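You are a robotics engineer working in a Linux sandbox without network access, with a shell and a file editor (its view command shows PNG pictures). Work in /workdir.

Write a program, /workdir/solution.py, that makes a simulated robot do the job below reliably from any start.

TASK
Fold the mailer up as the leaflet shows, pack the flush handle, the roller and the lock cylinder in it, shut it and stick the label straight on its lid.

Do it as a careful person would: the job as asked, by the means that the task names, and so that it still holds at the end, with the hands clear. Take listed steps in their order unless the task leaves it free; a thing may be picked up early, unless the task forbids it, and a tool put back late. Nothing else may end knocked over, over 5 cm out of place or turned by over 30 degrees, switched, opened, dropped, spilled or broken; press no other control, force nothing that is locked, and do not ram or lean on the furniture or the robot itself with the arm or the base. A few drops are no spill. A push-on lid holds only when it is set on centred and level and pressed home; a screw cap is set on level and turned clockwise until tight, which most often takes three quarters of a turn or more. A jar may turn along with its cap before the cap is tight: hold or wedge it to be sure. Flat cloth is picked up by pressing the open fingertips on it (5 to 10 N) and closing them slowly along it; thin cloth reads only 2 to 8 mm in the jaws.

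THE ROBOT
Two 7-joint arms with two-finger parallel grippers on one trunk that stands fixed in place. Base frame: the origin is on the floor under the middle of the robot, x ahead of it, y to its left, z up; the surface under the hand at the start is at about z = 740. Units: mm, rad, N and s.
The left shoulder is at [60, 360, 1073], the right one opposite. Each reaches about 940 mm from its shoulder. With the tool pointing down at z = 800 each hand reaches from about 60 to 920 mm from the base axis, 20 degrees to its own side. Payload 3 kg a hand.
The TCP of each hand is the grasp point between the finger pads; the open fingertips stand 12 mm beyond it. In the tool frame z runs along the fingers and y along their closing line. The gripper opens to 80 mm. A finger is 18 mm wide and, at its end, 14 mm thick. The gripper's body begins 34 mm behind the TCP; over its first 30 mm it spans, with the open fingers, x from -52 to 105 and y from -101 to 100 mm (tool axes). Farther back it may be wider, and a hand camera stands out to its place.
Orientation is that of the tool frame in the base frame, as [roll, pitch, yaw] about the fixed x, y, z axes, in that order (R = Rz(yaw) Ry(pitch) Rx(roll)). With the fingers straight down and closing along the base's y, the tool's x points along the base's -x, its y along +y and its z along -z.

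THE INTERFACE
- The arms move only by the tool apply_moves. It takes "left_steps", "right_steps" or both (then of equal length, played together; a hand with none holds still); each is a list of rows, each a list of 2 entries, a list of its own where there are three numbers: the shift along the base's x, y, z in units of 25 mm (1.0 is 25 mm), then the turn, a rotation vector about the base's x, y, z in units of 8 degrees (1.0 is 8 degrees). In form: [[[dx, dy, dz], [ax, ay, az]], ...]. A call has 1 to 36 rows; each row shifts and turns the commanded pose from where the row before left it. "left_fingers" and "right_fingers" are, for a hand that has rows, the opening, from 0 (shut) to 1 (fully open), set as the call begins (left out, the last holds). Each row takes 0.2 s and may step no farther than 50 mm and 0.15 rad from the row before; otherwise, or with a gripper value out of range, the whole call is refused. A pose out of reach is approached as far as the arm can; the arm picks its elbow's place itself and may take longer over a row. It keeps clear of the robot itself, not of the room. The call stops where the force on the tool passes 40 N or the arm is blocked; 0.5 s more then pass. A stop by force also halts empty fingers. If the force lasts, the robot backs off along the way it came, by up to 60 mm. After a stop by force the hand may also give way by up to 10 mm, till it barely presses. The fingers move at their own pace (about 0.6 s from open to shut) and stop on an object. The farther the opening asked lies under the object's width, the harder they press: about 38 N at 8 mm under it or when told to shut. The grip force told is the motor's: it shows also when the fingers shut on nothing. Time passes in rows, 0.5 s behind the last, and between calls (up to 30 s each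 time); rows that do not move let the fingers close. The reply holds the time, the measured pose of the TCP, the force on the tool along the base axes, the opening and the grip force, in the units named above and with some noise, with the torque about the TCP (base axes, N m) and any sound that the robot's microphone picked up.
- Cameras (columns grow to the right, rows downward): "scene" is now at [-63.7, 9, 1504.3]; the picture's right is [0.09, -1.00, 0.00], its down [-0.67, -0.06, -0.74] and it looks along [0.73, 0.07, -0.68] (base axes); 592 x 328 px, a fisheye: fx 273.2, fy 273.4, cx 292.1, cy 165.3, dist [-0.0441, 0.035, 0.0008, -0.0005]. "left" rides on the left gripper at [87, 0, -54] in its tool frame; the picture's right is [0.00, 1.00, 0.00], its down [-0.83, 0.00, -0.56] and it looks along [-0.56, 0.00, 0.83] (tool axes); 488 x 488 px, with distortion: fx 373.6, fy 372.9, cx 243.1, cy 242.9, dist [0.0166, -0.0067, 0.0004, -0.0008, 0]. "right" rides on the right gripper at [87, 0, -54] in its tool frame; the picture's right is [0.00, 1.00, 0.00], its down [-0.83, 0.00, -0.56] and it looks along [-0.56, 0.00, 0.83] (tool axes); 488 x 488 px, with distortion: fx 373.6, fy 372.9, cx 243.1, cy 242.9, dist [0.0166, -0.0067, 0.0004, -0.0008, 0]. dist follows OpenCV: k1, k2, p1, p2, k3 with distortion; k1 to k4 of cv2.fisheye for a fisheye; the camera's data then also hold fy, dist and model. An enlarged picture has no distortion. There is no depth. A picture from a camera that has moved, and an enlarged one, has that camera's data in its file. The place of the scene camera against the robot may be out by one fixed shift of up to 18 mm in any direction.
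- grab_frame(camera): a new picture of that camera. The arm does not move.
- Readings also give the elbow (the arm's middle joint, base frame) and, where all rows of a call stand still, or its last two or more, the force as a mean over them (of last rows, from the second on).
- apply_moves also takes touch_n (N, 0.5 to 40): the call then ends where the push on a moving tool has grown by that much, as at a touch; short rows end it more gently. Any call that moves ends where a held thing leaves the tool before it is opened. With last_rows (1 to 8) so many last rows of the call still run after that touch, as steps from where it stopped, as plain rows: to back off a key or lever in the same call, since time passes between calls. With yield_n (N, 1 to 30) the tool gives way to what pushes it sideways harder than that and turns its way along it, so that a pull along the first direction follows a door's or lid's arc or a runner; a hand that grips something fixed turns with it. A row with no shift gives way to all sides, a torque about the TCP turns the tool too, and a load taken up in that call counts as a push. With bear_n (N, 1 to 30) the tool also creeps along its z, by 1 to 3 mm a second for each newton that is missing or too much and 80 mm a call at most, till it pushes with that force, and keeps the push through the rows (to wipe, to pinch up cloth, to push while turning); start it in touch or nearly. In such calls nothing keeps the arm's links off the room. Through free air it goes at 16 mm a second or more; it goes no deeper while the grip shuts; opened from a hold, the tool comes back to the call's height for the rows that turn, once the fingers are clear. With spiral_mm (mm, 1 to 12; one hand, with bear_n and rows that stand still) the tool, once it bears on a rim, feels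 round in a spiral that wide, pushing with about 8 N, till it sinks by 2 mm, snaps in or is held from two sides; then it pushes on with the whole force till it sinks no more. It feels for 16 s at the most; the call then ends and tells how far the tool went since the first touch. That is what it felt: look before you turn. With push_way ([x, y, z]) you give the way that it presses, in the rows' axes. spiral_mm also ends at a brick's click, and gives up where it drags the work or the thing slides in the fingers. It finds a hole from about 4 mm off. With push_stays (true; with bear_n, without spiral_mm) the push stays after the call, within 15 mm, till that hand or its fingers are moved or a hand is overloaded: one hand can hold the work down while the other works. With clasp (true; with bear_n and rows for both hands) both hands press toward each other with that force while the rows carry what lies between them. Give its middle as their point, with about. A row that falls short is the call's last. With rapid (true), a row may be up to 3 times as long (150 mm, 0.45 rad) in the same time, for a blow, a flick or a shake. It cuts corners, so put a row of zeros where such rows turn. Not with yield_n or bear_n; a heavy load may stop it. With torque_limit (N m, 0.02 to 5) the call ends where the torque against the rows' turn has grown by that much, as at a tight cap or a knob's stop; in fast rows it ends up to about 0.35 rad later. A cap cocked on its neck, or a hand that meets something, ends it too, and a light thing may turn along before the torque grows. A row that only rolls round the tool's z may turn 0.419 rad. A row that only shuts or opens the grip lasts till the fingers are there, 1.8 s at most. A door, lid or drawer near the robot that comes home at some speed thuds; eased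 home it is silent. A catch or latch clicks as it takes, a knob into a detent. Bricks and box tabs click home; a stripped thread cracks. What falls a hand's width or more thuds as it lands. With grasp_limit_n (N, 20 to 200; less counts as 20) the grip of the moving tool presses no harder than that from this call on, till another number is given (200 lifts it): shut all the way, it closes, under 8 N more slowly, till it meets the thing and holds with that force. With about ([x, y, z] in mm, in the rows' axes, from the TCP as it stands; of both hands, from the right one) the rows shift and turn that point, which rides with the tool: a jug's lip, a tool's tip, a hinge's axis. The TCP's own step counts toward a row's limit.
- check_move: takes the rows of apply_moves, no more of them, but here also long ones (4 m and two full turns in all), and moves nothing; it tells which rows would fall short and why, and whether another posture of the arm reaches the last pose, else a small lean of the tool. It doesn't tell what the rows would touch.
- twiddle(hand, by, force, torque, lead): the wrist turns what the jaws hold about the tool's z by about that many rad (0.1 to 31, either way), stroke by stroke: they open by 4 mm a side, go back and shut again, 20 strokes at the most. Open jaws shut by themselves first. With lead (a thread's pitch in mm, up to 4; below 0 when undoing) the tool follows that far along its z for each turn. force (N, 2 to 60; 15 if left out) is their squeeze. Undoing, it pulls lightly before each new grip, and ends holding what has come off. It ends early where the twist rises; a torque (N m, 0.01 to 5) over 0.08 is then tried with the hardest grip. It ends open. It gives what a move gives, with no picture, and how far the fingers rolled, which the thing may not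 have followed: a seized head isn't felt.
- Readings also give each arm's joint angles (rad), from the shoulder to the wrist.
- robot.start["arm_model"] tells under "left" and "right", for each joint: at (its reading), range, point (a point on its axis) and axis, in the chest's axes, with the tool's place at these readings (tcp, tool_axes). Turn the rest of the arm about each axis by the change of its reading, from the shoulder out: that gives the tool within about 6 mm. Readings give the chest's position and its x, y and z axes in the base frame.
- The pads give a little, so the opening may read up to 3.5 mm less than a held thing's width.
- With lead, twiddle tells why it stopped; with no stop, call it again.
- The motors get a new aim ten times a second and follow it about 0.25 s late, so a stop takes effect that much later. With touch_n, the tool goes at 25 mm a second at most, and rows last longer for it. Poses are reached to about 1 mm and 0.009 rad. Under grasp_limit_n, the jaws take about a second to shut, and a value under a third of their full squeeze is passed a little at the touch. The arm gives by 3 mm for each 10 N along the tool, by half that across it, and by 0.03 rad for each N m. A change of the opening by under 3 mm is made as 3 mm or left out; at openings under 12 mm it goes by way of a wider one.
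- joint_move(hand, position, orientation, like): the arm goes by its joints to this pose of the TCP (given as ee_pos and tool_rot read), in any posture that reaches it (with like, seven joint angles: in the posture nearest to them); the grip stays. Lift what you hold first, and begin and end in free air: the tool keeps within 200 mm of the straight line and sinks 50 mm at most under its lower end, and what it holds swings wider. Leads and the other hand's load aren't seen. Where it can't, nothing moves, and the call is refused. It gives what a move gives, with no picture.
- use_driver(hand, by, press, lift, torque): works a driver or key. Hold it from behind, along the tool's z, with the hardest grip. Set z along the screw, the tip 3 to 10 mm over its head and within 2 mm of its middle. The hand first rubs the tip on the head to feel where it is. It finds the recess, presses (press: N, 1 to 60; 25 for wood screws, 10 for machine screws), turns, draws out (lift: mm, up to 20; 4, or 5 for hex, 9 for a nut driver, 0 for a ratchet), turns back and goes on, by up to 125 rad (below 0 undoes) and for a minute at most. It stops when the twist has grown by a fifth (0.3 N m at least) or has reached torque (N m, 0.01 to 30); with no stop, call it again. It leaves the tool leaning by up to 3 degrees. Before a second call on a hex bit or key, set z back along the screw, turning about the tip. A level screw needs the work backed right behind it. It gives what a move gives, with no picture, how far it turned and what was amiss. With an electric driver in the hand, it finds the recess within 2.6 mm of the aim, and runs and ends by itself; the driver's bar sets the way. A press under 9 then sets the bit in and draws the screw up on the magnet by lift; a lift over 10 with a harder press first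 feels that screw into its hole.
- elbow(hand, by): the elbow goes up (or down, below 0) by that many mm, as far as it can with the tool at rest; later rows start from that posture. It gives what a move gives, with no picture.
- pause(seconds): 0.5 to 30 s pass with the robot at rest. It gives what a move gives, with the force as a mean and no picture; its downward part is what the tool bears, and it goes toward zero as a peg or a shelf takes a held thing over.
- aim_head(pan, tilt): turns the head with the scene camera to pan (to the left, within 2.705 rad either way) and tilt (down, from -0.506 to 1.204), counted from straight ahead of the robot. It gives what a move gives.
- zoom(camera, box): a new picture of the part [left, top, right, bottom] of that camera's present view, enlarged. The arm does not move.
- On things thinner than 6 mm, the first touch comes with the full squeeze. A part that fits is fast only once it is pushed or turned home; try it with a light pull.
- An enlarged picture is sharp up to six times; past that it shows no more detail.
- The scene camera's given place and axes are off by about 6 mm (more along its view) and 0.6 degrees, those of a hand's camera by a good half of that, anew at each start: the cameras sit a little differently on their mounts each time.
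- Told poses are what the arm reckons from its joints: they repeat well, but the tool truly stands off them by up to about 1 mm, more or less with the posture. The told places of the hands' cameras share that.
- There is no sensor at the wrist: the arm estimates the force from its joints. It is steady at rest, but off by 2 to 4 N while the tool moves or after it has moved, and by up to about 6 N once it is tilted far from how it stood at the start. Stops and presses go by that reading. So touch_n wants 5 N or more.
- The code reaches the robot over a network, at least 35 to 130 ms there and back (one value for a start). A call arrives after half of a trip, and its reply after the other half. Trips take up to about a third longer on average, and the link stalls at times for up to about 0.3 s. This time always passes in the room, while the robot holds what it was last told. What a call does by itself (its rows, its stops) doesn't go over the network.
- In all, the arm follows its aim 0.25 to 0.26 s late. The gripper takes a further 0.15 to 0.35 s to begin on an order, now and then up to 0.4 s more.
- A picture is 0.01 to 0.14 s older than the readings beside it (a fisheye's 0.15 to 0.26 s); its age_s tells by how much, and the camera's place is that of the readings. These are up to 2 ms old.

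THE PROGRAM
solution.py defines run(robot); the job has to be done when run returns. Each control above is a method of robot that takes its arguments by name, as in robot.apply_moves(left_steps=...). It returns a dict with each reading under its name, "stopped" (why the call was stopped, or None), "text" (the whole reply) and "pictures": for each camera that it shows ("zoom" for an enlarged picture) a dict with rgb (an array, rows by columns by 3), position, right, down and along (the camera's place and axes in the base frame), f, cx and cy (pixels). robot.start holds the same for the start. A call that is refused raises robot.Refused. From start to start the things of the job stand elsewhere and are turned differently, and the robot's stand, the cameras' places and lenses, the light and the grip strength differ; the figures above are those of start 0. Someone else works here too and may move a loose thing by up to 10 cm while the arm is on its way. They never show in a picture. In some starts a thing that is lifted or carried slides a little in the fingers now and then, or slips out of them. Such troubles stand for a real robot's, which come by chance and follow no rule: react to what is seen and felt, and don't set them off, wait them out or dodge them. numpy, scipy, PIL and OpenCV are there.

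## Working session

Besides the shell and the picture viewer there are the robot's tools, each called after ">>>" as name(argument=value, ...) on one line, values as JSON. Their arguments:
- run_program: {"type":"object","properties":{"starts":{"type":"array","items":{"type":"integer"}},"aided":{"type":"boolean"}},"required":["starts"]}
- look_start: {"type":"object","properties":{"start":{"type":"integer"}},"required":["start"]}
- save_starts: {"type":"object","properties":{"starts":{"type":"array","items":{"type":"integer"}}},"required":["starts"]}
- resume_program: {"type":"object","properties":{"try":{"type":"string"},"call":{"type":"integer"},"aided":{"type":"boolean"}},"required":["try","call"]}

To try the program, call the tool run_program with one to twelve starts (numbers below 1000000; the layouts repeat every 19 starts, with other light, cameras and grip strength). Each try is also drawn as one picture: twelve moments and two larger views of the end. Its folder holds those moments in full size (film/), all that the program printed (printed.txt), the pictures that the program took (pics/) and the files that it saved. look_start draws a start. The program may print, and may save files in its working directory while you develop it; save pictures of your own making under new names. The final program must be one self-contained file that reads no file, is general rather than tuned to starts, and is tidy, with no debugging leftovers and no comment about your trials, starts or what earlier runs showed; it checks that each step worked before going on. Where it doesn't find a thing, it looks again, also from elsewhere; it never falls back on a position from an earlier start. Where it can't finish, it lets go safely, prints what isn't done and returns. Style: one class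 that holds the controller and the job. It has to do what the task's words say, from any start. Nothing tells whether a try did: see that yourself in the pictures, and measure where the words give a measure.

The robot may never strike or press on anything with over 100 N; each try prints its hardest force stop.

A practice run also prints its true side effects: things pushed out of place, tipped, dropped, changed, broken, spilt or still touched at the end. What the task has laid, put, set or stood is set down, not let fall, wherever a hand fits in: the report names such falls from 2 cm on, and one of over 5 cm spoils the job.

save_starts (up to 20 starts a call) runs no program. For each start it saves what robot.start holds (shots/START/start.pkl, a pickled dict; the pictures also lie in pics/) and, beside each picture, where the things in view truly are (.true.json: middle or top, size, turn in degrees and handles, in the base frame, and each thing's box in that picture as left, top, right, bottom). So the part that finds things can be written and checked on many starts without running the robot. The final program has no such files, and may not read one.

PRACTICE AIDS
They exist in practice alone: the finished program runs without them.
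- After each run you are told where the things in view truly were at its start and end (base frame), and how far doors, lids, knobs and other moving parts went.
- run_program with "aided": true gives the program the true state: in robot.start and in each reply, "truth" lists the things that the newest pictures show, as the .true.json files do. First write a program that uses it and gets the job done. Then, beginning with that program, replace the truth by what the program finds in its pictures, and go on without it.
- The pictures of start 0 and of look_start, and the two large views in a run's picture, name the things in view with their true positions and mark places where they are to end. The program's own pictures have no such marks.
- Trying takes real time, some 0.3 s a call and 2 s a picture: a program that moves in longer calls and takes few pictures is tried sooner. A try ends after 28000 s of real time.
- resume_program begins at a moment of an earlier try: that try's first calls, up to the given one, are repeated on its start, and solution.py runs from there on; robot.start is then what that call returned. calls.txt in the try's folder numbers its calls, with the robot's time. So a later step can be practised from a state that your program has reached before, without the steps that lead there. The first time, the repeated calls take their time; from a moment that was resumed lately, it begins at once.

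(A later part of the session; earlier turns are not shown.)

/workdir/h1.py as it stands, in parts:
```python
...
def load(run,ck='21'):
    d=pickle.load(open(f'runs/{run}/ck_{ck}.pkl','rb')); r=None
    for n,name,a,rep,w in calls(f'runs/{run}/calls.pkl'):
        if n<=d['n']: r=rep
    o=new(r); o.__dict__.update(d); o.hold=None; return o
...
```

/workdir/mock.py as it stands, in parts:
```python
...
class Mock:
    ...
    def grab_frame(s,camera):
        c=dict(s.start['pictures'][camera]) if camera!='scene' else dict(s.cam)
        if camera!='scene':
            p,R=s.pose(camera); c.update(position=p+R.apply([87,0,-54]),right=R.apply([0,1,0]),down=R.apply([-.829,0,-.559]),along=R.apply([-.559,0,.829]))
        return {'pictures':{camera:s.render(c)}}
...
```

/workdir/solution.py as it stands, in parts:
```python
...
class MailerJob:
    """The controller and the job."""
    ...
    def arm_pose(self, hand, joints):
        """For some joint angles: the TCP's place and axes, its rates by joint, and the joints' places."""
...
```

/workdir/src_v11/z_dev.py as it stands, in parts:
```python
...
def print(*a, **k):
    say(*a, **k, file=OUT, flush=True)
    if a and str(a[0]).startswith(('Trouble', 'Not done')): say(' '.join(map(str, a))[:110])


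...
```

View /workdir/vf.png

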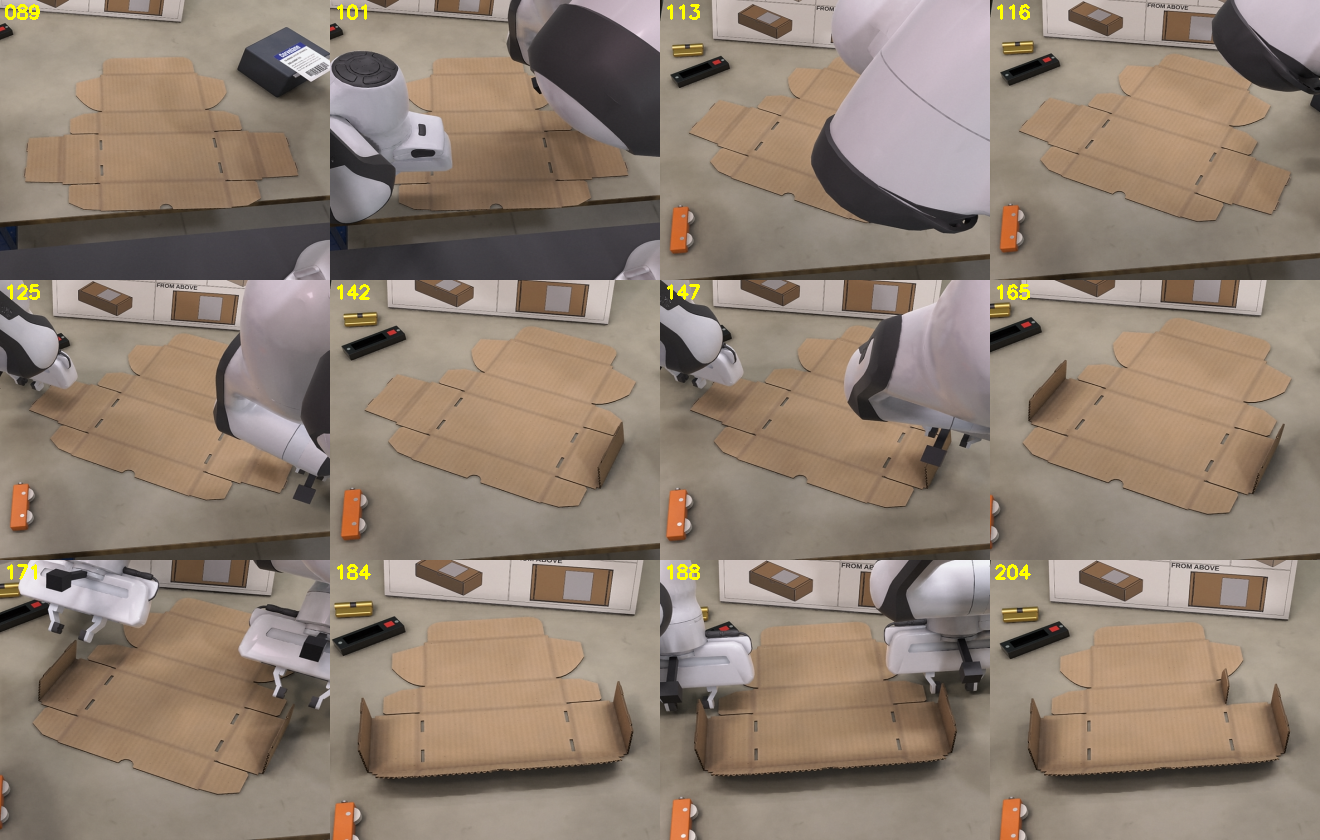

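```bash
cd /workdir && cat src/b_ctl.py | sed -n 1,420p
```

```text
class MailerJob:
    """The controller and the job."""

    def __init__(self, robot):
        self.robot = robot
        self.reading = robot.start
        self.arms = robot.start['arm_model']
        self.chest = vec(*robot.start['chest position'])
        self.aim = {hand: self.measured(hand) for hand in HANDS}
        # the mailer's place (straight ahead until it is found), its creases, the errors of the cameras' mounts
        self.state = {'x': 480.0, 'y': 0.0, 'yaw': -90.0, 'tilt': 0.0, **dict.fromkeys(CREASES, 0.0),
                      **{(camera, i): 0.0 for camera in ('scene', *HANDS) for i in range(6)}}
        self.table_tint = {}
        self.table_light = {}
        self.items = {}
        self.overview = self.backdrop = self.label = None
        self.edge = self.room = self.head_room = self.off_way = None  # the table's near edge, and maps of it
        self.stage = self.work = None  # where the first fold is made, and where the rest
        self.taken = None  # where the item in the left hand was picked up
        self.hold = None  # how the label lies in the right hand
        self.tried = []  # grips on the flat blank or the label that were tried in vain
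        self.locked, self.fetched = set(), set()
        self.clicks = self.misses = 0
        self.work_in(0, 0, -90)

    # ---- frames and readings

    def work_in(self, x, y, yaw):
        """Give poses in the frame of a thing that stands at this place on the table."""
        self.origin, self.heading = vec(x, y, TABLE), turn('z', yaw)

    def work_on_mailer(self):
        self.work_in(*self.mailer_place())

    def mailer_place(self):
        return vec(self.state['x'], self.state['y'], self.state['yaw'])

    def to_base(self, pose):
        return self.origin + self.heading.apply(pose[0]), self.heading * pose[1]

    def to_work(self, pose):
        return self.heading.inv().apply(pose[0] - self.origin), self.heading.inv() * pose[1]

    def seen_from(self, place, pose):
        """Bring a pose from the frame of a thing at some place into the frame of the work."""
        return self.to_work((self.placed(pose[0], place), turn('z', place[2]) * pose[1]))

    def measured(self, hand):
        return (np.array(self.reading[hand + '_ee_pos'], float),
                Rotation.from_euler('xyz', self.reading[hand + '_tool_rot']))

    def now(self, hand):
        return self.to_work(self.aim[hand])

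    def joints(self, hand):
        return vec(*self.reading[hand + '_joint angles'])

    def opening(self, hand):
        return self.reading[hand + '_opening']

    def grips(self, hand):
        return self.reading[hand + '_finger_force'] > 5 and self.opening(hand) > 0.8

    def take(self, reading):
        self.reading = reading
        self.clicks += sum(line.count('click') for line in reading['text'].splitlines() if 'heard' in line)

    def settle(self, *hands):
        """Take a hand's aim from where it is, after a stop or so that no error adds up."""
        for hand in hands:
            self.aim[hand] = self.measured(hand)

    # ---- the arms' postures

    def arm_pose(self, hand, joints):
        """For some joint angles: the TCP's place and axes, its rates by joint, and the joints' places."""
        arm = self.arms[hand]
        rot, shift, points, ways = np.eye(3), np.zeros(3), [], []
        for point, axis, angle in zip(arm['point'], arm['axis'], joints - arm['at']):
            points.append(rot @ point + shift)
            ways.append(rot @ axis)
            swing = cv2.Rodrigues(ways[-1] * angle)[0]
            rot, shift = swing @ rot, swing @ (shift - points[-1]) + points[-1]
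        tcp = rot @ arm['tcp'] + shift
        rates = np.hstack([np.cross(ways, tcp - points) / 300, ways]).T
        return tcp + self.chest, rot @ np.transpose(arm['tool_axes']), rates, points + self.chest

    def follow(self, hand, joints, poses):
        """Lead an arm's model through poses of the base frame by the least motion of its joints.

        Returns the last joint angles and the arm's ease, which is under 1 if it comes near a
        joint's end, a singular posture, itself or the trunk.
        """
        low, high = np.transpose(self.arms[hand]['range'])
        ease = 1.0
        for position, rot in poses:
            for tries_left in range(4, -1, -1):
                tcp, tool, rates, points = self.arm_pose(hand, joints)
                error = np.r_[(position - tcp) / 300, cv2.Rodrigues(rot.as_matrix() @ tool.T)[0].ravel()]
                if error @ error < 1e-4 or not tries_left:
                    break
                joints = joints + rates.T @ np.linalg.solve(rates @ rates.T + 1e-3 * np.eye(6), error)
            fold = high[3] - 0.22 * min(np.sin(joints[4]), 0) ** 2 - joints[3]
            ease = min(ease, min(*(joints - low), *(high - joints), fold) / 0.12,
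                       np.linalg.svd(rates, compute_uv=False)[-1] / 0.3, (-SIDE[hand] * points[3, 1] - 40) / 120)
        return joints, ease

    def eases(self, hand, path, posture=None):
        """An arm's least ease up to each pose of a path: as it stands, or once parked in a posture."""
        last, joints = self.now(hand), self.joints(hand)
        if posture is not None:
            last, joints = self.parking(hand), self.parked_joints(hand, posture)
        eases = []
        for pose in self.route(hand, last, path[0]) + path[1:]:
            joints, ease = self.follow(hand, joints,
                                       map(self.to_base, between(last, pose, stride(last, pose, 70, 0.25))))
            last, eases = pose, eases + [ease]
        return np.minimum.accumulate(eases)[-len(path):]

    def ease(self, hand, path, posture=None):
        return self.eases(hand, path, posture)[-1]

    def postures(self, hand, path):
        """Pairs of ease and posture (None for the present one) for a path, the best first."""
        ranks = [(self.ease(hand, path) + 0.05, None)]
        ranks += [(self.ease(hand, path, posture), posture) for posture in POSTURES]
        return sorted(ranks, key=lambda rank: -rank[0])

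    def best_ease(self, hand, path, enough=0.6):
        best = -np.inf
        for posture in (None, *POSTURES):
            if best < enough:
                best = max(best, self.ease(hand, path, posture))
        return min(best, enough)

    def parking(self, hand):
        """A pose at the mailer's side, where a hand hides nothing."""
        out = max(400 - SIDE[hand] * self.state['y'], 400)
        return self.to_work((vec(480, -SIDE[hand] * out, TABLE + 240), NEUTRAL))

    def parked_joints(self, hand, posture):
        start = self.arm_pose(hand, posture)[0], NEUTRAL
        return self.follow(hand, posture, between(start, self.to_base(self.parking(hand)), 5))[0]

    def park_in(self, hand, posture):
        """From free air, take an arm by its joints to its parking place, by way of other postures if need be."""
        position, rot = self.to_base(self.parking(hand))
        for goal in (step for via in (posture, *POSTURES[:3], POSTURES[0]) for step in (via, posture)):
            with suppress(self.robot.Refused):
                self.take(self.robot.joint_move(hand=hand, position=position.tolist(),
                                                orientation=rot.as_euler('xyz').tolist(),
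                                                like=self.parked_joints(hand, goal).tolist()))
                if goal is posture:
                    break
        self.settle(hand)

    # ---- moving

    def spread(self, paths, step, spin):
        """Both hands' paths in the base frame, equally long and cut into short steps."""
        paths = {hand: [self.to_base(pose) for pose in listed(path)] for hand, path in paths.items()}
        last, poses = dict(self.aim), {hand: [] for hand in HANDS}
        for i in range(max(map(len, paths.values()), default=1)):
            goal = {**last, **{hand: path[min(i, len(path) - 1)] for hand, path in paths.items()}}
            count = max(stride(last[hand], goal[hand], step, spin) for hand in HANDS)
            for hand in HANDS:
                poses[hand] += between(last[hand], goal[hand], count)
            last = goal
        return poses

    def rows(self, poses):
        """The rows that lead both hands from their aims through poses of the base frame."""
        return {hand + '_steps': [[((after[0] - before[0]) / 25).tolist(),
                                   ((after[1] * before[1].inv()).as_rotvec(degrees=True) / 8).tolist()]
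                                  for before, after in zip([self.aim[hand], *path], path)]
                for hand, path in poses.items()}

    def move(self, paths=None, jaws=None, step=45, spin=0.14, wait=0, strict=True, loose=False, **options):
        """Lead hands along paths (hand: a pose or a list of poses) with these jaw openings.

        wait adds still rows at the end. A move that is stopped or falls short raises
        Trouble, or returns False if it is not strict. In a loose move, card is meant to
        slide in the fingers, and that does not end it.
        """
        poses = self.spread(paths or {}, step, spin)
        fingers = {hand + '_fingers': width / 80 for hand, width in (jaws or {}).items()}
        for hand in HANDS:
            poses[hand] += poses[hand][-1:] * wait
        while poses['left']:
            part, done = {hand: poses[hand][:36] for hand in HANDS}, 36
            self.take(self.robot.apply_moves(**self.rows(part), **fingers, **options))
            self.aim = {hand: part[hand][-1] for hand in HANDS}
            slip = re.search(r'row (\d+).*left the tool', self.reading['stopped'] or '')
            short = [hand for hand in HANDS if f'{hand} hand out of reach' in self.reading['text']]
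            lags = any(stride(self.measured(hand), self.aim[hand], *((7, 0.05) if hand in short else (16, 1))) > 1
                       for hand in HANDS)
            if slip and loose:
                self.settle(*HANDS)
                done = max(int(slip[1]) - 1, 1)
            elif self.reading['stopped'] or lags:
                self.settle(*HANDS)
                if strict:
                    raise Trouble(self.reading['stopped'] or 'a hand fell short of its way')
                return False
            self.settle(*short)
            poses, fingers = {hand: poses[hand][done:] for hand in HANDS}, {}
        return True

    def can_reach(self, paths):
        """Whether the robot itself finds no fault with going to and along some paths."""
        paths = {hand: self.route(hand, self.now(hand), path[0]) + path[:0:-(len(path) // 16 + 1)][::-1]
                 for hand, path in paths.items()}
        reply = self.robot.check_move(**self.rows(self.spread(paths, 1e4, 1.5)))
        return not any(reply.get(hand + ' hand would fall short') for hand in HANDS)

    def route(self, hand, start, goal, height=None):
        """Up, across with all of the hand over a height, and down; the wrist never winds up."""
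        if height is None:
            height = max(self.mailer_points()[:, 2].max() - TABLE + 25,
                         LABEL_CARRIED if self.hold else LABEL_HEIGHT + 25)
        ends = [self.to_base(start), self.to_base(goal)]
        rolls, leans, middle = [], [], 70 * SIDE[hand]
        for _, rot in ends:
            _, _, z, w = (rot * NEUTRAL.inv()).as_quat()
            rolls.append(middle + wrap(2 * np.degrees(np.arctan2(z, w)) - middle))
            leans.append((rot * NEUTRAL.inv() * turn('z', -rolls[-1])).as_rotvec())
        poses = []
        for share in np.linspace(0, 1, 5):
            position, roll, lean = (a + (b - a) * share for a, b in ([p for p, _ in ends], rolls, leans))
            rot = Rotation.from_rotvec(lean) * turn('z', roll) * NEUTRAL
            lack = TABLE + height - (position + rot.apply(HAND_HULL))[:, 2].min()
            poses.append(self.to_work(self.uncramped(shifted((position, rot), dz=max(lack, 0)))))
        return poses + [goal]

    def from_shoulder(self, hand, pose):
        """The way from a shoulder to the wrist, for a pose of the base frame."""
        return back(pose, WRIST)[0] - self.chest - self.arms[hand]['point'][0]

    def uncramped(self, pose):
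        """A pose of the base frame, moved outward if its wrist is too near a shoulder."""
        way = min((self.from_shoulder(hand, pose) for hand in HANDS), key=np.linalg.norm)
        level = np.linalg.norm(way[:2])
        lack = max(np.sqrt(max(340 ** 2 - way[2] ** 2, 0)) - level, 0)
        return shifted(pose, *(way[:2] * lack / level))

    def suit(self, hand, path):
        """Give an arm a posture in which it follows a path with ease; returns whether it can.

        With the label in hand, the arm keeps its posture if it may.
        """
        if self.ease(hand, path) > (0.2 if self.hold else 0.95) and self.can_reach({hand: path}):
            return True
        first, *others = [posture for _, posture in self.postures(hand, path)]
        for posture in (first, *others[:2], first):
            if posture is not None:
                self.park(hand)
                self.park_in(hand, posture)
            if self.can_reach({hand: path}):
                return True
        return False

    def go(self, goals, jaws=None):
        self.move({hand: self.route(hand, self.now(hand), goal) for hand, goal in goals.items()}, jaws)
        self.settle(*goals)

    def travel(self, paths, jaws=None):
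        """Take hands through free air to the first poses of their paths, in postures that suit the rest."""
        for hand, path in paths.items():
            self.suit(hand, listed(path))
        self.go({hand: listed(path)[0] for hand, path in paths.items()}, jaws)

    def parked(self, hand):
        return stride(self.now(hand), self.parking(hand), 40, 0.1) == 1

    def park(self, *hands):
        routes = {hand: self.route(hand, self.now(hand), self.parking(hand)) for hand in hands if not self.parked(hand)}
        if routes and not self.move(routes, strict=False):
            for hand in routes:
                if self.reading['stopped'] or self.now(hand)[0][2] < FREE_AIR:
                    raise Trouble('a hand cannot get clear')
                self.park_in(hand, POSTURES[0])
        self.settle(*routes)

    def let_go(self, hand, opening=30, distance=70):
        self.move(jaws={hand: opening}, wait=2, loose=True)
        self.move({hand: back(self.now(hand), distance)}, step=20, loose=True)
```

```bash
cd /workdir && sed -n '/def crease_inner_wall/,/def raise_flap/p' solution.py | head -150; grep -n "^WRIST\|^HAND_HULL\|^POSTURES" -A3 solution.py; sed -n 286,292p solution.py; ls runs/124_start11404/pics | grep json | head -3; python3 - <<'E'
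import cv2,numpy as np
im=cv2.imread('runs/124_start11404/film/05_278s.png');print(im.shape)
import glob
o=[cv2.resize(im,(660,400))]
for d in sorted(glob.glob('runs/11[67]_start*')):
    if int(d.split('start')[1])%19==4: print(d)
cv2.imwrite('vf.png',cv2.resize(im,None,fx=2,fy=2,interpolation=cv2.INTER_CUBIC))
E
```

```text
    def crease_inner_wall(self, hand):
        """Crease an inner wall; if the blank has been moved while it is still flat, make room anew."""
        if apart(self.mailer_place(), self.stage) > 45 and max(self.state[f'{side} inner'] for side in HANDS) < 10:
            self.make_room()
        self.raise_flap(hand, 'inner')

    def rock_forward(self):
        """Carry the blank to its place by the inner walls, and press it down on its front wall.

        It is stood on that wall's edge, so that the push goes through the fingers and doesn't
        twist it in them. As it rises it is moved away from the trunk, which would cramp the wrists.
        """
        start, bent = self.mailer_place(), max(self.state['front'], 0)
        work = vec(*self.work[:2], start[2] + wrap(self.work[2] - start[2]))

        def grips(tilt=0.0, slope=0.0, lift=0.0, place=work):
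            share = np.interp(tilt, (20, 70), (0, 1))
            shift = (share * np.clip(work[1], -40, 40),
                     share * (max(510, self.edge + 122) - work[0]) - 59 * (1 - cos(slope)),
                     59 * sin(slope) - 1.5 * (1 - cos(slope)) + lift)
            poses = [shifted(about((vec(s * 175.5, 25, 42), turn('x', -52) * ACROSS), FRONT_CREASE, turn('x', tilt)),
                             *shift) for s in SIDE.values()]
            return [self.seen_from(place, pose) for pose in poses]

        def paths(pairs):
            return dict(zip(HANDS, map(list, zip(*pairs))))

        carry = [grips(lift=4, place=place) for place in np.linspace(start, work, 5)]
        rise = [grips(tilt, max(tilt - bent, 0), 7) for tilt in np.linspace(0, 72, 10)[1:]]
        press = [grips(*angles, -0.5) for angles in np.linspace((72, 72 - bent), (85, 0), 13)]
        home = [grips(tilt, 0, -min(0.5, tilt / 40)) for tilt in np.linspace(85, 0, 18)[1:]]
        above = [back(pose, 45) for pose in grips(place=start)]
        self.approach(paths([above, *carry, *rise, *press, *home]), dict.fromkeys(HANDS, 36))
        self.move(paths([grips(place=start)]), step=20)
        self.move(jaws=dict.fromkeys(HANDS, 0), wait=2)
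        self.check_grip(*HANDS)
        self.move(paths(carry), step=20, spin=0.05)
        self.state.update(x=work[0], y=work[1], yaw=wrap(work[2]))
        self.move(paths(rise), step=25)
        self.move(paths(press), step=6, wait=50)
        self.state['front'] = 47
        self.move(paths(home), step=15, wait=1)
        self.move(jaws=dict.fromkeys(HANDS, 30), wait=2, loose=True)
        self.move(paths([grips(lift=70)]), step=20)

    def far_hand(self):
        """The hand whose arm is less cramped at the mailer's front."""
        return 'left' if self.state['y'] < 0 else 'right'

    def bend_front_wall(self):
        """Pinch the front wall by its top edge and bend it inward as far as the hand can go."""
        hand = self.far_hand()
        x = -SIDE[hand] * np.clip(100 - abs(self.state['y']), 30, 70)

        def pose(angle):
            up = vec(0, -cos(angle), sin(angle))
            return at(FRONT_CREASE + (x, 0, 0) + 40.5 * up, axes(-up, (SIDE[hand], 0, 0)))

        self.overbend(hand, [pose(angle) for angle in np.linspace(max(self.state['front'], 55), 126, 12)],
                      [pose(angle) for angle in np.linspace(126, 76, 8)[1:]], 120, distance=35)
        self.state['front'] = 74

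    def hold_handle(self, hand):
        """Hold the blank down by an inner wall, in a posture that also suits rolling that side up."""
        s = SIDE[hand]
        grip = about((vec(s * 175.5, 0, 42), ACROSS), (s * 175.2, 0, 2), turn('y', s * 12))
        self.pinch(hand, [about(grip, BACK_CREASE, turn('x', -self.state['tilt'])),
                          (vec(s * 150, -8, 50), turn('y', s * 38) * ACROSS), (vec(s * 104, -8, 36), ACROSS)], 44, 60)
        self.move({hand: grip}, step=8)
        self.state.update({f'{hand} inner': 72, 'back': self.state['back'] + self.state['tilt'], 'tilt': 0})

    def hold_front(self, hand, x=68, z=50, lean=30):
        self.pinch(hand, (vec(SIDE[hand] * x, -57.5, z), turn('y', SIDE[hand] * lean) * ALONG[hand]), 30, 60)

    @staticmethod
    def on_ear(hand, end, wall, ear, height, out, slant, dz=0.0):
        """A pinch on an ear (end -1: front, 1: back) while its wall and it stand at these angles."""
        s = SIDE[hand]
        up, inward = vec(0, end * cos(wall), sin(wall)), vec(0, -end * sin(wall), cos(wall))
        along = cos(ear) * vec(s, 0, 0) + sin(ear) * inward
        return (vec(s * 104.8, end * 56.5, 1.5 + dz) + height * up + out * along,
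                axes(-cos(slant) * up - sin(slant) * along, cos(slant) * along - sin(slant) * up))

    def crank_front_wall(self):
        """Turn a front ear outward, and use it as a crank to overbend the front wall."""
        hand = self.far_hand()
        start = min(self.state['front'] + 16, 88), self.state[f'{hand} front ear']

        def pose(wall, ear):
            return self.on_ear(hand, -1, wall, ear, 44, 37, 16, -1.0 * (wall > 90))

        way = [(92, -20), (95, -45), (99, -70), *((wall, -96) for wall in np.linspace(105, 145, 8))]
        self.hold_handle(OTHER[hand])
        self.overbend(hand, [pose(*angles) for angles in [start] + way],
                      [pose(*angles) for angles in way[-2::-1] + [(87, 0), (87, 20), (87, 0)]], 80, 46, 35)
        self.state.update({'front': 84, f'{hand} front ear': 0})
        self.let_go(OTHER[hand], 44, 60)

    def fold_front_ear(self, hand):
        s, wall = SIDE[hand], self.state['front']
        up, inward = vec(0, -cos(wall), sin(wall)), vec(0, sin(wall), cos(wall))

        def pose(angle):
            along = cos(angle) * vec(s, 0, 0) + sin(angle) * inward
            return at(FRONT_CREASE + (s * 104.8, 0, 0) + 39 * along + 27 * up, axes(-up, along))

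        self.hold_handle(OTHER[hand])
        self.overbend(hand, [pose(angle) for angle in np.linspace(self.state[f'{hand} front ear'], 138, 20)],
                      [pose(angle) for angle in np.linspace(138, 80, 9)[1:]], 60, distance=50)
        self.state[f'{hand} front ear'] = 80
        self.let_go(OTHER[hand], 44, 60)

    def raise_back_wall(self):
        """Lift the back wall by its left ear, in two grips; the left hand then holds it upright."""
        def first(wall):
            return self.on_ear('left', 1, wall, self.state['left back ear'], 27, 38, 44, -min(1.5, wall / 13))

        def second(share):
            wall, ear = (self.state[name] + (goal - self.state[name]) * share
                         for name, goal in (('back', 90), ('left back ear', 68)))
            return self.on_ear('left', 1, wall, ear, 35, 43, 10, -5 * min(1, 3 * share))

        if self.state['back'] < 18:
            self.overbend('left', [first(wall) for wall in np.linspace(max(self.state['back'], 0), 61, 9)],
                          [first(wall) for wall in np.linspace(61, 34, 5)[1:]], 40)
            self.state['back'] = 26
            self.park('left')
            self.look(('back',))
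        path = [second(share) for share in np.linspace(0, 1, 9)]
        self.pinch('left', path, 36, 35)
        self.move({'left': path[1:]}, wait=2)
        self.check_grip('left')
        self.state.update({'back': 90, 'left back ear': 68})

    def lift_outer_wall(self, hand):
        """With the inner wall in hand, bend the outer wall up so that a finger fits under it."""
        s = SIDE[hand]

        def pose(wall, handle, pull=0.0):
            x = 108.3 + 59 * cos(wall) + 6.9 * cos(wall + 6) + 40.5 * cos(handle) - pull
            z = 1.5 + 59 * sin(wall) + 6.9 * sin(wall + 6) + 40.5 * sin(handle)
            return vec(s * x, 0, z), turn('y', s * (90 - handle)) * ACROSS

        self.move({hand: [pose(wall, 78 + 0.48 * wall, min(2, wall / 7.5))
                          for wall in np.linspace(0, 50, 9)[1:]]}, wait=20)
        self.check_grip(hand)
        self.move({hand: [pose(wall, 102) for wall in np.linspace(50, 27, 4)[1:]]})
        self.let_go(hand, 50, 60)
        self.state[f'{hand} outer'] = 25

19:WRIST = 207.0
20-FREE_AIR = 110.0  # the least height of a hand from which an arm may go by its joints
21-HANDS = ('left', 'right')
22-SIDE = {'left': -1, 'right': 1}
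--
273:POSTURES = (vec(0, -0.2, 0, 2.6, 0, 0.8, 0), vec(-1.86, 0.95, 1.82, 2.52, -1.01, 1.2, 0.63),
274-            vec(-1.76, 1.28, 1.81, 2.5, -1.21, 1.48, 0.75), vec(-2.01, 0.63, 1.91, 2.56, -0.74, 0.97, 0.45),
275-            vec(2.24, 0.35, -2.33, 2.59, 0.34, 0.83, -0.35), vec(1.99, 0.48, -2.08, 2.57, 0.54, 0.89, -0.5))
276-ITEMS = {'flush handle': (110, 32, 17), 'roller': (82, 23, 17), 'lock cylinder': (60, 32, 14)}
--
287:HAND_HULL = np.concatenate([corners(*box) for box in hand_boxes(80)])
288-HAND_POINTS = np.concatenate([lattice((-32, -101), (32, 101)), lattice((-52, -18), (112, 18))])
289-BLANK_POINTS = np.array([(x, y, 0) for x, y in RIM_POINTS[::4]] + list(BLANK))
290-WORK_LANES = lattice((-305, -60), (305, 148))
CAMERA_PLACE, CAMERA_VIEW = vec(87, 0, -54), vec(-0.56, 0, 0.83)
HAND_HULL = np.concatenate([corners(*box) for box in hand_boxes(80)])
HAND_POINTS = np.concatenate([lattice((-32, -101), (32, 101)), lattice((-52, -18), (112, 18))])
BLANK_POINTS = np.array([(x, y, 0) for x, y in RIM_POINTS[::4]] + list(BLANK))
WORK_LANES = lattice((-305, -60), (305, 148))
SQUEEZE_LANES = np.concatenate([lattice((-365, -34), (365, 34)), lattice((-282, -112), (282, 128))])
NEAREST_WORK = 375.0  # with the mailer any nearer to the trunk, the arms get in each other's way
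000_left.json
000_right.json
000_scene.json
(400, 640, 3)
runs/116_start7604
runs/117_start918274
```

View /workdir/vf.png

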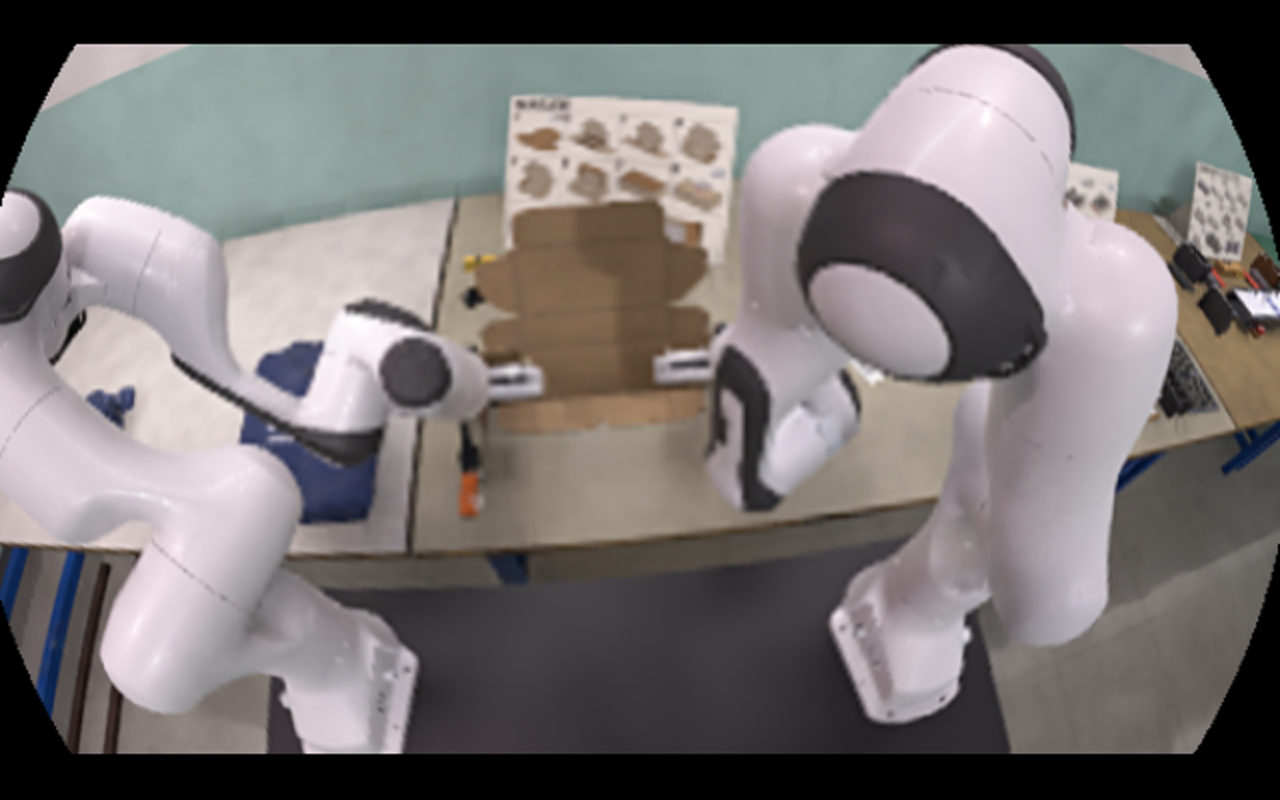

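```bash
cd /workdir && cp final_v11.py solution.py && cat >> solution.py <<'E'


import pickle
class Dbg(MailerJob):
    log = []
    tag = ''
    def take(self, reading):
        super().take(reading)
        self.log.append((self.tag, reading['time'], reading['right_joint angles'], reading['right_ee_pos'], reading['right_tool_rot'], reading['right_elbow'], reading['right_force'], reading['stopped']))
    def attempt(self, name, action, goals):
        self.tag = name
        ok = super().attempt(name, action, goals)
        r = self.robot.grab_frame(camera='scene')
        print(name, round(r['time']), [t for t in r['truth'] if 'label' in str(t.get('name'))], self.stage, self.work, self.label)
        pickle.dump((self.log, self.arms, self.chest, self.label, self.stage, self.work, self.room, self.head_room, self.edge), open('dbg.pkl', 'wb'))
        return ok
    def steps(self):
        return super().steps()[:5]
def run(robot):
    Dbg(robot).run()
E
sed -n '/def raise_flap/,/def crease_inner_wall/p' final_v11.py | head -90
```

```text
    def raise_flap(self, hand, name):
        """Bend up one of two opposite flaps.

        The back of a finger presses on the flap's edge and lifts it by friction, while the other
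        hand stems against the push: at the other flap's edge, or holding it if it stands already.
        Once the flap stays a little off the table, the finger goes under it for the rest.
        """
        length, y, top, opening, last_tilt, lean = FLAPS[name]
        crease, other = PANELS[f'right {name}'][1][0], OTHER[hand]
        lean_rot = turn('x', -lean) * ACROSS
        flat = self.state[f'{other} {name}'] < 45

        def finger(side, x, z, tilt=0):
            s = SIDE[side]
            return at((s * x, y, z + 4), turn('y', s * tilt) * lean_rot,
                      (-5 * np.sign(lean), s * (opening / 2 + 14), 8))

        def overlap(angle):
            return np.interp(angle, (0, 20, 33, 45, 60, 90), (4.2, 3.9, 3.4, 2.3, 1.5, 1))

        def arc(angle):
            if angle < 90:
                return finger(hand, crease + length * cos(angle) + 1.5 * sin(angle) - overlap(angle),
                              max(length * sin(angle) - np.interp(angle, (45, 60), (8, 11)), 0.7))
            return finger(hand, crease + (length - 12) * cos(angle) + 1.5 * sin(angle) - 1,
                          1.5 + (length - 12) * sin(angle) - 1.5 * cos(angle), min(angle - 90, last_tilt))

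        def strut(angle):
            return finger(hand, crease + (length - 4.2) * cos(angle), 0.7 + (length - 4.2) * sin(angle))

        def brace(by):
            if flat:
                return finger(other, crease + length - by, 0.7)
            return at((SIDE[other] * (crease - by), y + 2, 14), lean_rot)

        start = np.clip(self.state[f'{hand} {name}'], 10, 75)
        near = shifted(arc(start), SIDE[hand] * 12)
        paths = {hand: [shifted(near, dz=11), near, arc(45), arc(top)],
                 other: [shifted(brace(-8), dz=11) if flat else back(brace(0), 60), brace(0)]}
        self.approach(paths, {hand: opening, other: opening if flat else 36})
        self.move({hand: near, other: brace(-7 * flat)}, step=3 if flat else 12)
        if not flat:
            self.move(jaws={other: 0}, wait=2)
            self.check_grip(other)
        if start < 12:
            self.move({hand: strut(0), other: brace(4.2)}, step=3, wait=1)
            self.move({hand: [strut(angle) for angle in (8, 16, 24, 32)]}, step=4, wait=1)
            self.move({hand: [shifted(near, dz=22), near], other: brace(0)}, step=6)
        for angles, step, wait in (((10,), 3, 1), ((20, 26, 33, 39, 45, 52, 60, 75, 90), 4, 0),
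                                   (np.linspace(90, top, 8)[1:], 8, 50), (np.linspace(top, 100, 5)[1:], 12, 0)):
            angles = np.maximum(angles, start)
            self.move({hand: [arc(angle) for angle in angles], other: [brace(overlap(angle)) for angle in angles]},
                      step=step, wait=wait)
        self.state.update({f'{hand} {name}': 88, **({f'{hand} top': 6} if name == 'inner' else {})})
        self.move({hand: [finger(hand, crease + 12, length), finger(hand, crease + 20, 100)]}, step=12)
        self.let_go(other, max(opening, 24), 70)

    def crease_inner_wall(self, hand):
```

>>> run_program(starts=[11404], aided=true)

```text
start 11404: the program crashed; ended at 28 s after 21 calls; force stops 0; side effects: none; picture: runs/125_start11404/film.png
truly, at the start (base frame, mm): mailer middle [330.0, -131.0, 741.0], turned -94.0 degrees; flush handle middle [569.0, 73.0, 748.0], turned -69.0 degrees; mailer inside top [334.0, -132.0, 743.0], turned -94.0 degrees; roller middle [312.0, 189.0, 748.0], turned 89.0 degrees; lock cylinder middle [479.0, 169.0, 747.0], turned -104.0 degrees; label middle [499.0, -429.0, 815.0], turned -59.0 degrees; mailer right lid wing middle [492.0, -262.0, 741.0], turned to 0.0 degrees (shut 90.0, open 0.0); label feeder middle [532.0, -409.0, 777.0], turned -59.0 degrees; mailer right back ear middle [405.0, -267.0, 741.0], turned to 0.0 degrees (shut 90.0, open 0.0); mailer lid middle [500.0, -144.0, 741.0], turned to -0.0 degrees (shut 90.0, open 0.0); mailer tuck flap middle [581.0, -150.0, 741.0], turned to -0.0 degrees (shut 90.0, open 0.0); mailer back wall middle [416.0, -138.0, 741.0], turned to -0.0 degrees (shut 90.0, open 0.0); mailer right outer wall middle [320.0, -269.0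, 741.0], turned to 0.0 degrees (shut 90.0, open 0.0); mailer right wall top middle [318.0, -302.0, 741.0], turned to 0.0 degrees (shut 90.0, open 0.0); mailer right inner wall middle [315.0, -334.0, 741.0], turned to 0.0 degrees (shut 90.0, open 0.0); mailer left lid wing middle [509.0, -26.0, 741.0], turned to 0.0 degrees (shut 90.0, open 0.0)
truly, at the end (base frame, mm): mailer middle [330.0, -131.0, 741.0], turned -94.0 degrees; flush handle middle [569.0, 73.0, 748.0], turned -69.0 degrees; mailer inside top [334.0, -132.0, 743.0], turned -94.0 degrees; roller middle [312.0, 189.0, 748.0], turned 89.0 degrees; lock cylinder middle [479.0, 169.0, 747.0], turned -104.0 degrees; label middle [499.0, -429.0, 815.0], turned -59.0 degrees; folded blue work t-shirt middle [458.0, 480.0, 769.0], turned -89.0 degrees; label feeder middle [532.0, -409.0, 777.0], turned -59.0 degrees; folded blue work t-shirt middle [453.0, 482.0, 749.0], turned -91.0 degrees; louvre slat middle [461.0, -745.0, 764.0], turned -90.0 degrees; louvre slat middle [431.0, -745.0, 764.0], turned -90.0 degrees; louvre slat middle [401.0, -745.0, 764.0], turned -90.0 degrees; white keeper strip middle [521.0, -740.0, 746.0], turned -1.0 degrees; louvre slat middle [371.0, -745.0, 764.0], turned -90.0 degrees; white keeper strip middle [573.0, -740.0, 746.0], turned 1.0 degrees; louvre slat middle [341.0, -745.0, 764.0], turned -90.0 degrees
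truly, parts that move: mailer right lid wing turns from 90 (shut) to 0 (open) degrees: 0 at the start, 0 to 0 on the way, 0 at the end; mailer right back ear turns from 90 (shut) to 0 (open) degrees: 0 at the start, 0 to 0 on the way, 0 at the end; mailer lid turns from 90 (shut) to 0 (open) degrees: -0 at the start, -0 to -0 on the way, -0 at the end; mailer tuck flap turns from 90 (shut) to 0 (open) degrees: -0 at the start, -0 to -0 on the way, -0 at the end; mailer back wall turns from 90 (shut) to 0 (open) degrees: -0 at the start, -0 to -0 on the way, -0 at the end; mailer right outer wall turns from 90 (shut) to 0 (open) degrees: 0 at the start, 0 to 0 on the way, 0 at the end; mailer right wall top turns from 90 (shut) to 0 (open) degrees: 0 at the start, 0 to 0 on the way, 0 at the end; mailer right inner wall turns from 90 (shut) to 0 (open) degrees: 0 at the start, 0 to 0 on the way, 0 at the end
Traceback (most recent call last):
  File "solution.py", line 2109, in run
    Dbg(robot).run()
    ~~~~~~~~~~~~~~^^
  File "solution.py", line 2078, in run
    while steps and self.attempt(*steps[0]):
                    ~~~~~~~~~~~~^^^^^^^^^^^
  File "solution.py", line 2103, in attempt
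    print(name, round(r['time']), [t for t in r['truth'] if 'label' in str(t.get('name'))], self.stage, self.work, self.label)
                      ~^^^^^^^^
KeyError: 'time'
```

```bash
cd /workdir && cp final_v11.py solution.py && cat > j1.py <<'E'
import pickle,glob,numpy as np,sys
import final_v11 as S
log,arms,chest,label,stage,work,room,hr,edge=pickle.load(open(glob.glob(sys.argv[1]+'/dbg.pkl')[0],'rb'))
J=S.MailerJob.__new__(S.MailerJob); J.arms=arms; J.chest=chest
print(label,stage,work,edge)
for tag,t,q,p,r,e,f,st in log:
    if t<140: continue
    tcp,tool,_,pts=J.arm_pose('right',np.array(q))
    print(tag[:22].ljust(22),round(t),np.round(p).astype(int),'x',tool[:,0].round(1),'z',tool[:,2].round(1),'el',pts[3].round().astype(int),'w',pts[5].round().astype(int),'j7',pts[6].round().astype(int),np.round(f).astype(int),(st or '')[:20])
E
python3 j1.py 'runs/125_start11404'
```

```text
Traceback (most recent call last):
  File "/workdir/j1.py", line 3, in <module>
    log,arms,chest,label,stage,work,room,hr,edge=pickle.load(open(glob.glob(sys.argv[1]+'/dbg.pkl')[0],'rb'))
                                                                  ~~~~~~~~~~~~~~~~~~~~~~~~~~~~~~~~~^^^
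IndexError: list index out of range
```

```bash
cd /workdir && cat > dbg_tail.py <<'E'


import pickle
class Dbg(MailerJob):
    log = []
    tag = ''
    def take(self, reading):
        super().take(reading)
        try:
            self.log.append((self.tag, reading['time'], reading['right_joint angles'], reading['right_ee_pos'], reading['right_tool_rot'], reading['right_elbow'], reading['right_force'], reading['stopped']))
        except KeyError:
            pass
    def attempt(self, name, action, goals):
        self.tag = name
        ok = super().attempt(name, action, goals)
        pickle.dump((self.log, self.arms, self.chest, self.label, self.stage, self.work, self.room, self.head_room, self.edge), open('dbg.pkl', 'wb'))
        r = self.robot.grab_frame(camera='scene')
        print(name, self.log[-1][1], [str(t)[:110] for t in r.get('truth', []) if 'label' in str(t)[:60]])
        return ok
    def steps(self):
        return super().steps()[:5]
def run(robot):
    Dbg(robot).run()
E
cat final_v11.py dbg_tail.py > solution.py
```

```text
(no output)
```

>>> run_program(starts=[11404], aided=true)

```text
start 11404: the program ran to its end; ended at 299 s after 158 calls; force stops 2, the hardest at 51 N; side effects: none; picture: runs/126_start11404/film.png
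truly, at the start (base frame, mm): mailer middle [330.0, -131.0, 741.0], turned -94.0 degrees; flush handle middle [569.0, 73.0, 748.0], turned -69.0 degrees; mailer inside top [334.0, -132.0, 743.0], turned -94.0 degrees; roller middle [312.0, 189.0, 748.0], turned 89.0 degrees; lock cylinder middle [479.0, 169.0, 747.0], turned -104.0 degrees; label middle [499.0, -429.0, 815.0], turned -59.0 degrees; mailer right lid wing middle [492.0, -262.0, 741.0], turned to 0.0 degrees (shut 90.0, open 0.0); label feeder middle [532.0, -409.0, 777.0], turned -59.0 degrees; mailer right back ear middle [405.0, -267.0, 741.0], turned to 0.0 degrees (shut 90.0, open 0.0); mailer lid middle [500.0, -144.0, 741.0], turned to -0.0 degrees (shut 90.0, open 0.0); mailer tuck flap middle [581.0, -150.0, 741.0], turned to -0.0 degrees (shut 90.0, open 0.0); mailer back wall middle [416.0, -138.0, 741.0], turned to -0.0 degrees (shut 90.0, open 0.0); mailer right outer wall middle [320.0, -269.0, 741.0], turned to 0.0 degrees (shut 90.0, open 0.0); mailer right wall top middle [318.0, -302.0, 741.0], turned to 0.0 degrees (shut 90.0, open 0.0); mailer right inner wall middle [315.0, -334.0, 741.0], turned to 0.0 degrees (shut 90.0, open 0.0); mailer left lid wing middle [509.0, -26.0, 741.0], turned to 0.0 degrees (shut 90.0, open 0.0)
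truly, at the end (base frame, mm): mailer middle [461.0, -1.0, 742.0], turned -90.0 degrees; flush handle middle [707.0, 183.0, 748.0], turned -61.0 degrees; mailer inside top [465.0, -1.0, 743.0], turned -90.0 degrees; roller middle [309.0, 191.0, 748.0], turned 1.0 degrees; lock cylinder middle [783.0, 210.0, 747.0], turned -90.0 degrees; label middle [499.0, -429.0, 815.0], turned -59.0 degrees; label feeder middle [532.0, -409.0, 777.0], turned -59.0 degrees; folded blue work t-shirt middle [458.0, 480.0, 769.0], turned -89.0 degrees; folded blue work t-shirt middle [453.0, 482.0, 749.0], turned -91.0 degrees; mailer right inner wall middle [460.0, -174.0, 771.0], turned to 85.6 degrees (shut 90.0, open 0.0); mailer left inner wall middle [462.0, 173.0, 771.0], turned to 85.6 degrees (shut 90.0, open 0.0); mailer right wall top middle [460.0, -172.0, 742.0], turned to 5.7 degrees (shut 90.0, open 0.0); mailer left wall top middle [462.0, 170.0, 742.0], turned to 5.0 degrees (shut 90.0, open 0.0); mailer right outer wall middle [460.0, -139.0, 742.0], turned to -0.0 degrees (shut 90.0, open 0.0); mailer left outer wall middle [462.0, 137.0, 742.0], turned to -0.1 degrees (shut 90.0, open 0.0); mailer left front ear middle [387.0, 130.0, 763.0], turned to 0.2 degrees (shut 90.0, open 0.0)
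truly, parts that move: mailer right lid wing turns from 90 (shut) to 0 (open) degrees: 0 at the start, 0 to 0.3 on the way, 0.3 at the end; mailer right back ear turns from 90 (shut) to 0 (open) degrees: 0 at the start, 0 to 0.2 on the way, 0.2 at the end; mailer lid turns from 90 (shut) to 0 (open) degrees: -0 at the start, -0 to -0 on the way, 0 at the end; mailer tuck flap turns from 90 (shut) to 0 (open) degrees: -0 at the start, -0 to -0 on the way, -0 at the end; mailer back wall turns from 90 (shut) to 0 (open) degrees: -0 at the start, -0 to -0 on the way, -0 at the end; mailer right outer wall turns from 90 (shut) to 0 (open) degrees: 0 at the start, -0.5 to 1.2 on the way, -0 at the end; mailer right wall top turns from 90 (shut) to 0 (open) degrees: 0 at the start, 0 to 19.6 on the way, 5.7 at the end; mailer right inner wall turns from 90 (shut) to 0 (open) degrees: 0 at the start, 0 to 154.3 on the way, 85.6 at the end
finding the blank 27.1 ["{'name': 'label', 'centre': [499.0, -429.0, 815.0], 'size': [76.0, 90.0, 0.0], 'yaw': -59.0, 'tilt': 0, 'foot_", "{'name': 'label feeder', 'centre': [532.0, -409.0, 777.0], 'size': [120.0, 118.0, 75.0], 'yaw': -59.0, 'tilt':"]
making room 155.5 ["{'name': 'label feeder', 'centre': [532.0, -409.0, 777.0], 'size': [120.0, 118.0, 75.0], 'yaw': -59.0, 'tilt':"]
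creasing the right inner wall 209.7 ["{'name': 'label', 'centre': [499.0, -429.0, 815.0], 'size': [76.0, 90.0, 0.0], 'yaw': -59.0, 'tilt': 0, 'foot_", "{'name': 'label feeder', 'centre': [532.0, -409.0, 777.0], 'size': [120.0, 118.0, 75.0], 'yaw': -59.0, 'tilt':"]
creasing the left inner wall 254.5 ["{'name': 'label', 'centre': [499.0, -429.0, 815.0], 'size': [76.0, 90.0, 0.0], 'yaw': -59.0, 'tilt': 0, 'foot_", "{'name': 'label feeder', 'centre': [532.0, -409.0, 777.0], 'size': [120.0, 118.0, 75.0], 'yaw': -59.0, 'tilt':"]
creasing the front wall 298.6 ["{'name': 'label', 'centre': [499.0, -429.0, 815.0], 'size': [76.0, 90.0, 0.0], 'yaw': -59.0, 'tilt': 0, 'foot_", "{'name': 'label feeder', 'centre': [532.0, -409.0, 777.0], 'size': [120.0, 118.0, 75.0], 'yaw': -59.0, 'tilt':"]
```

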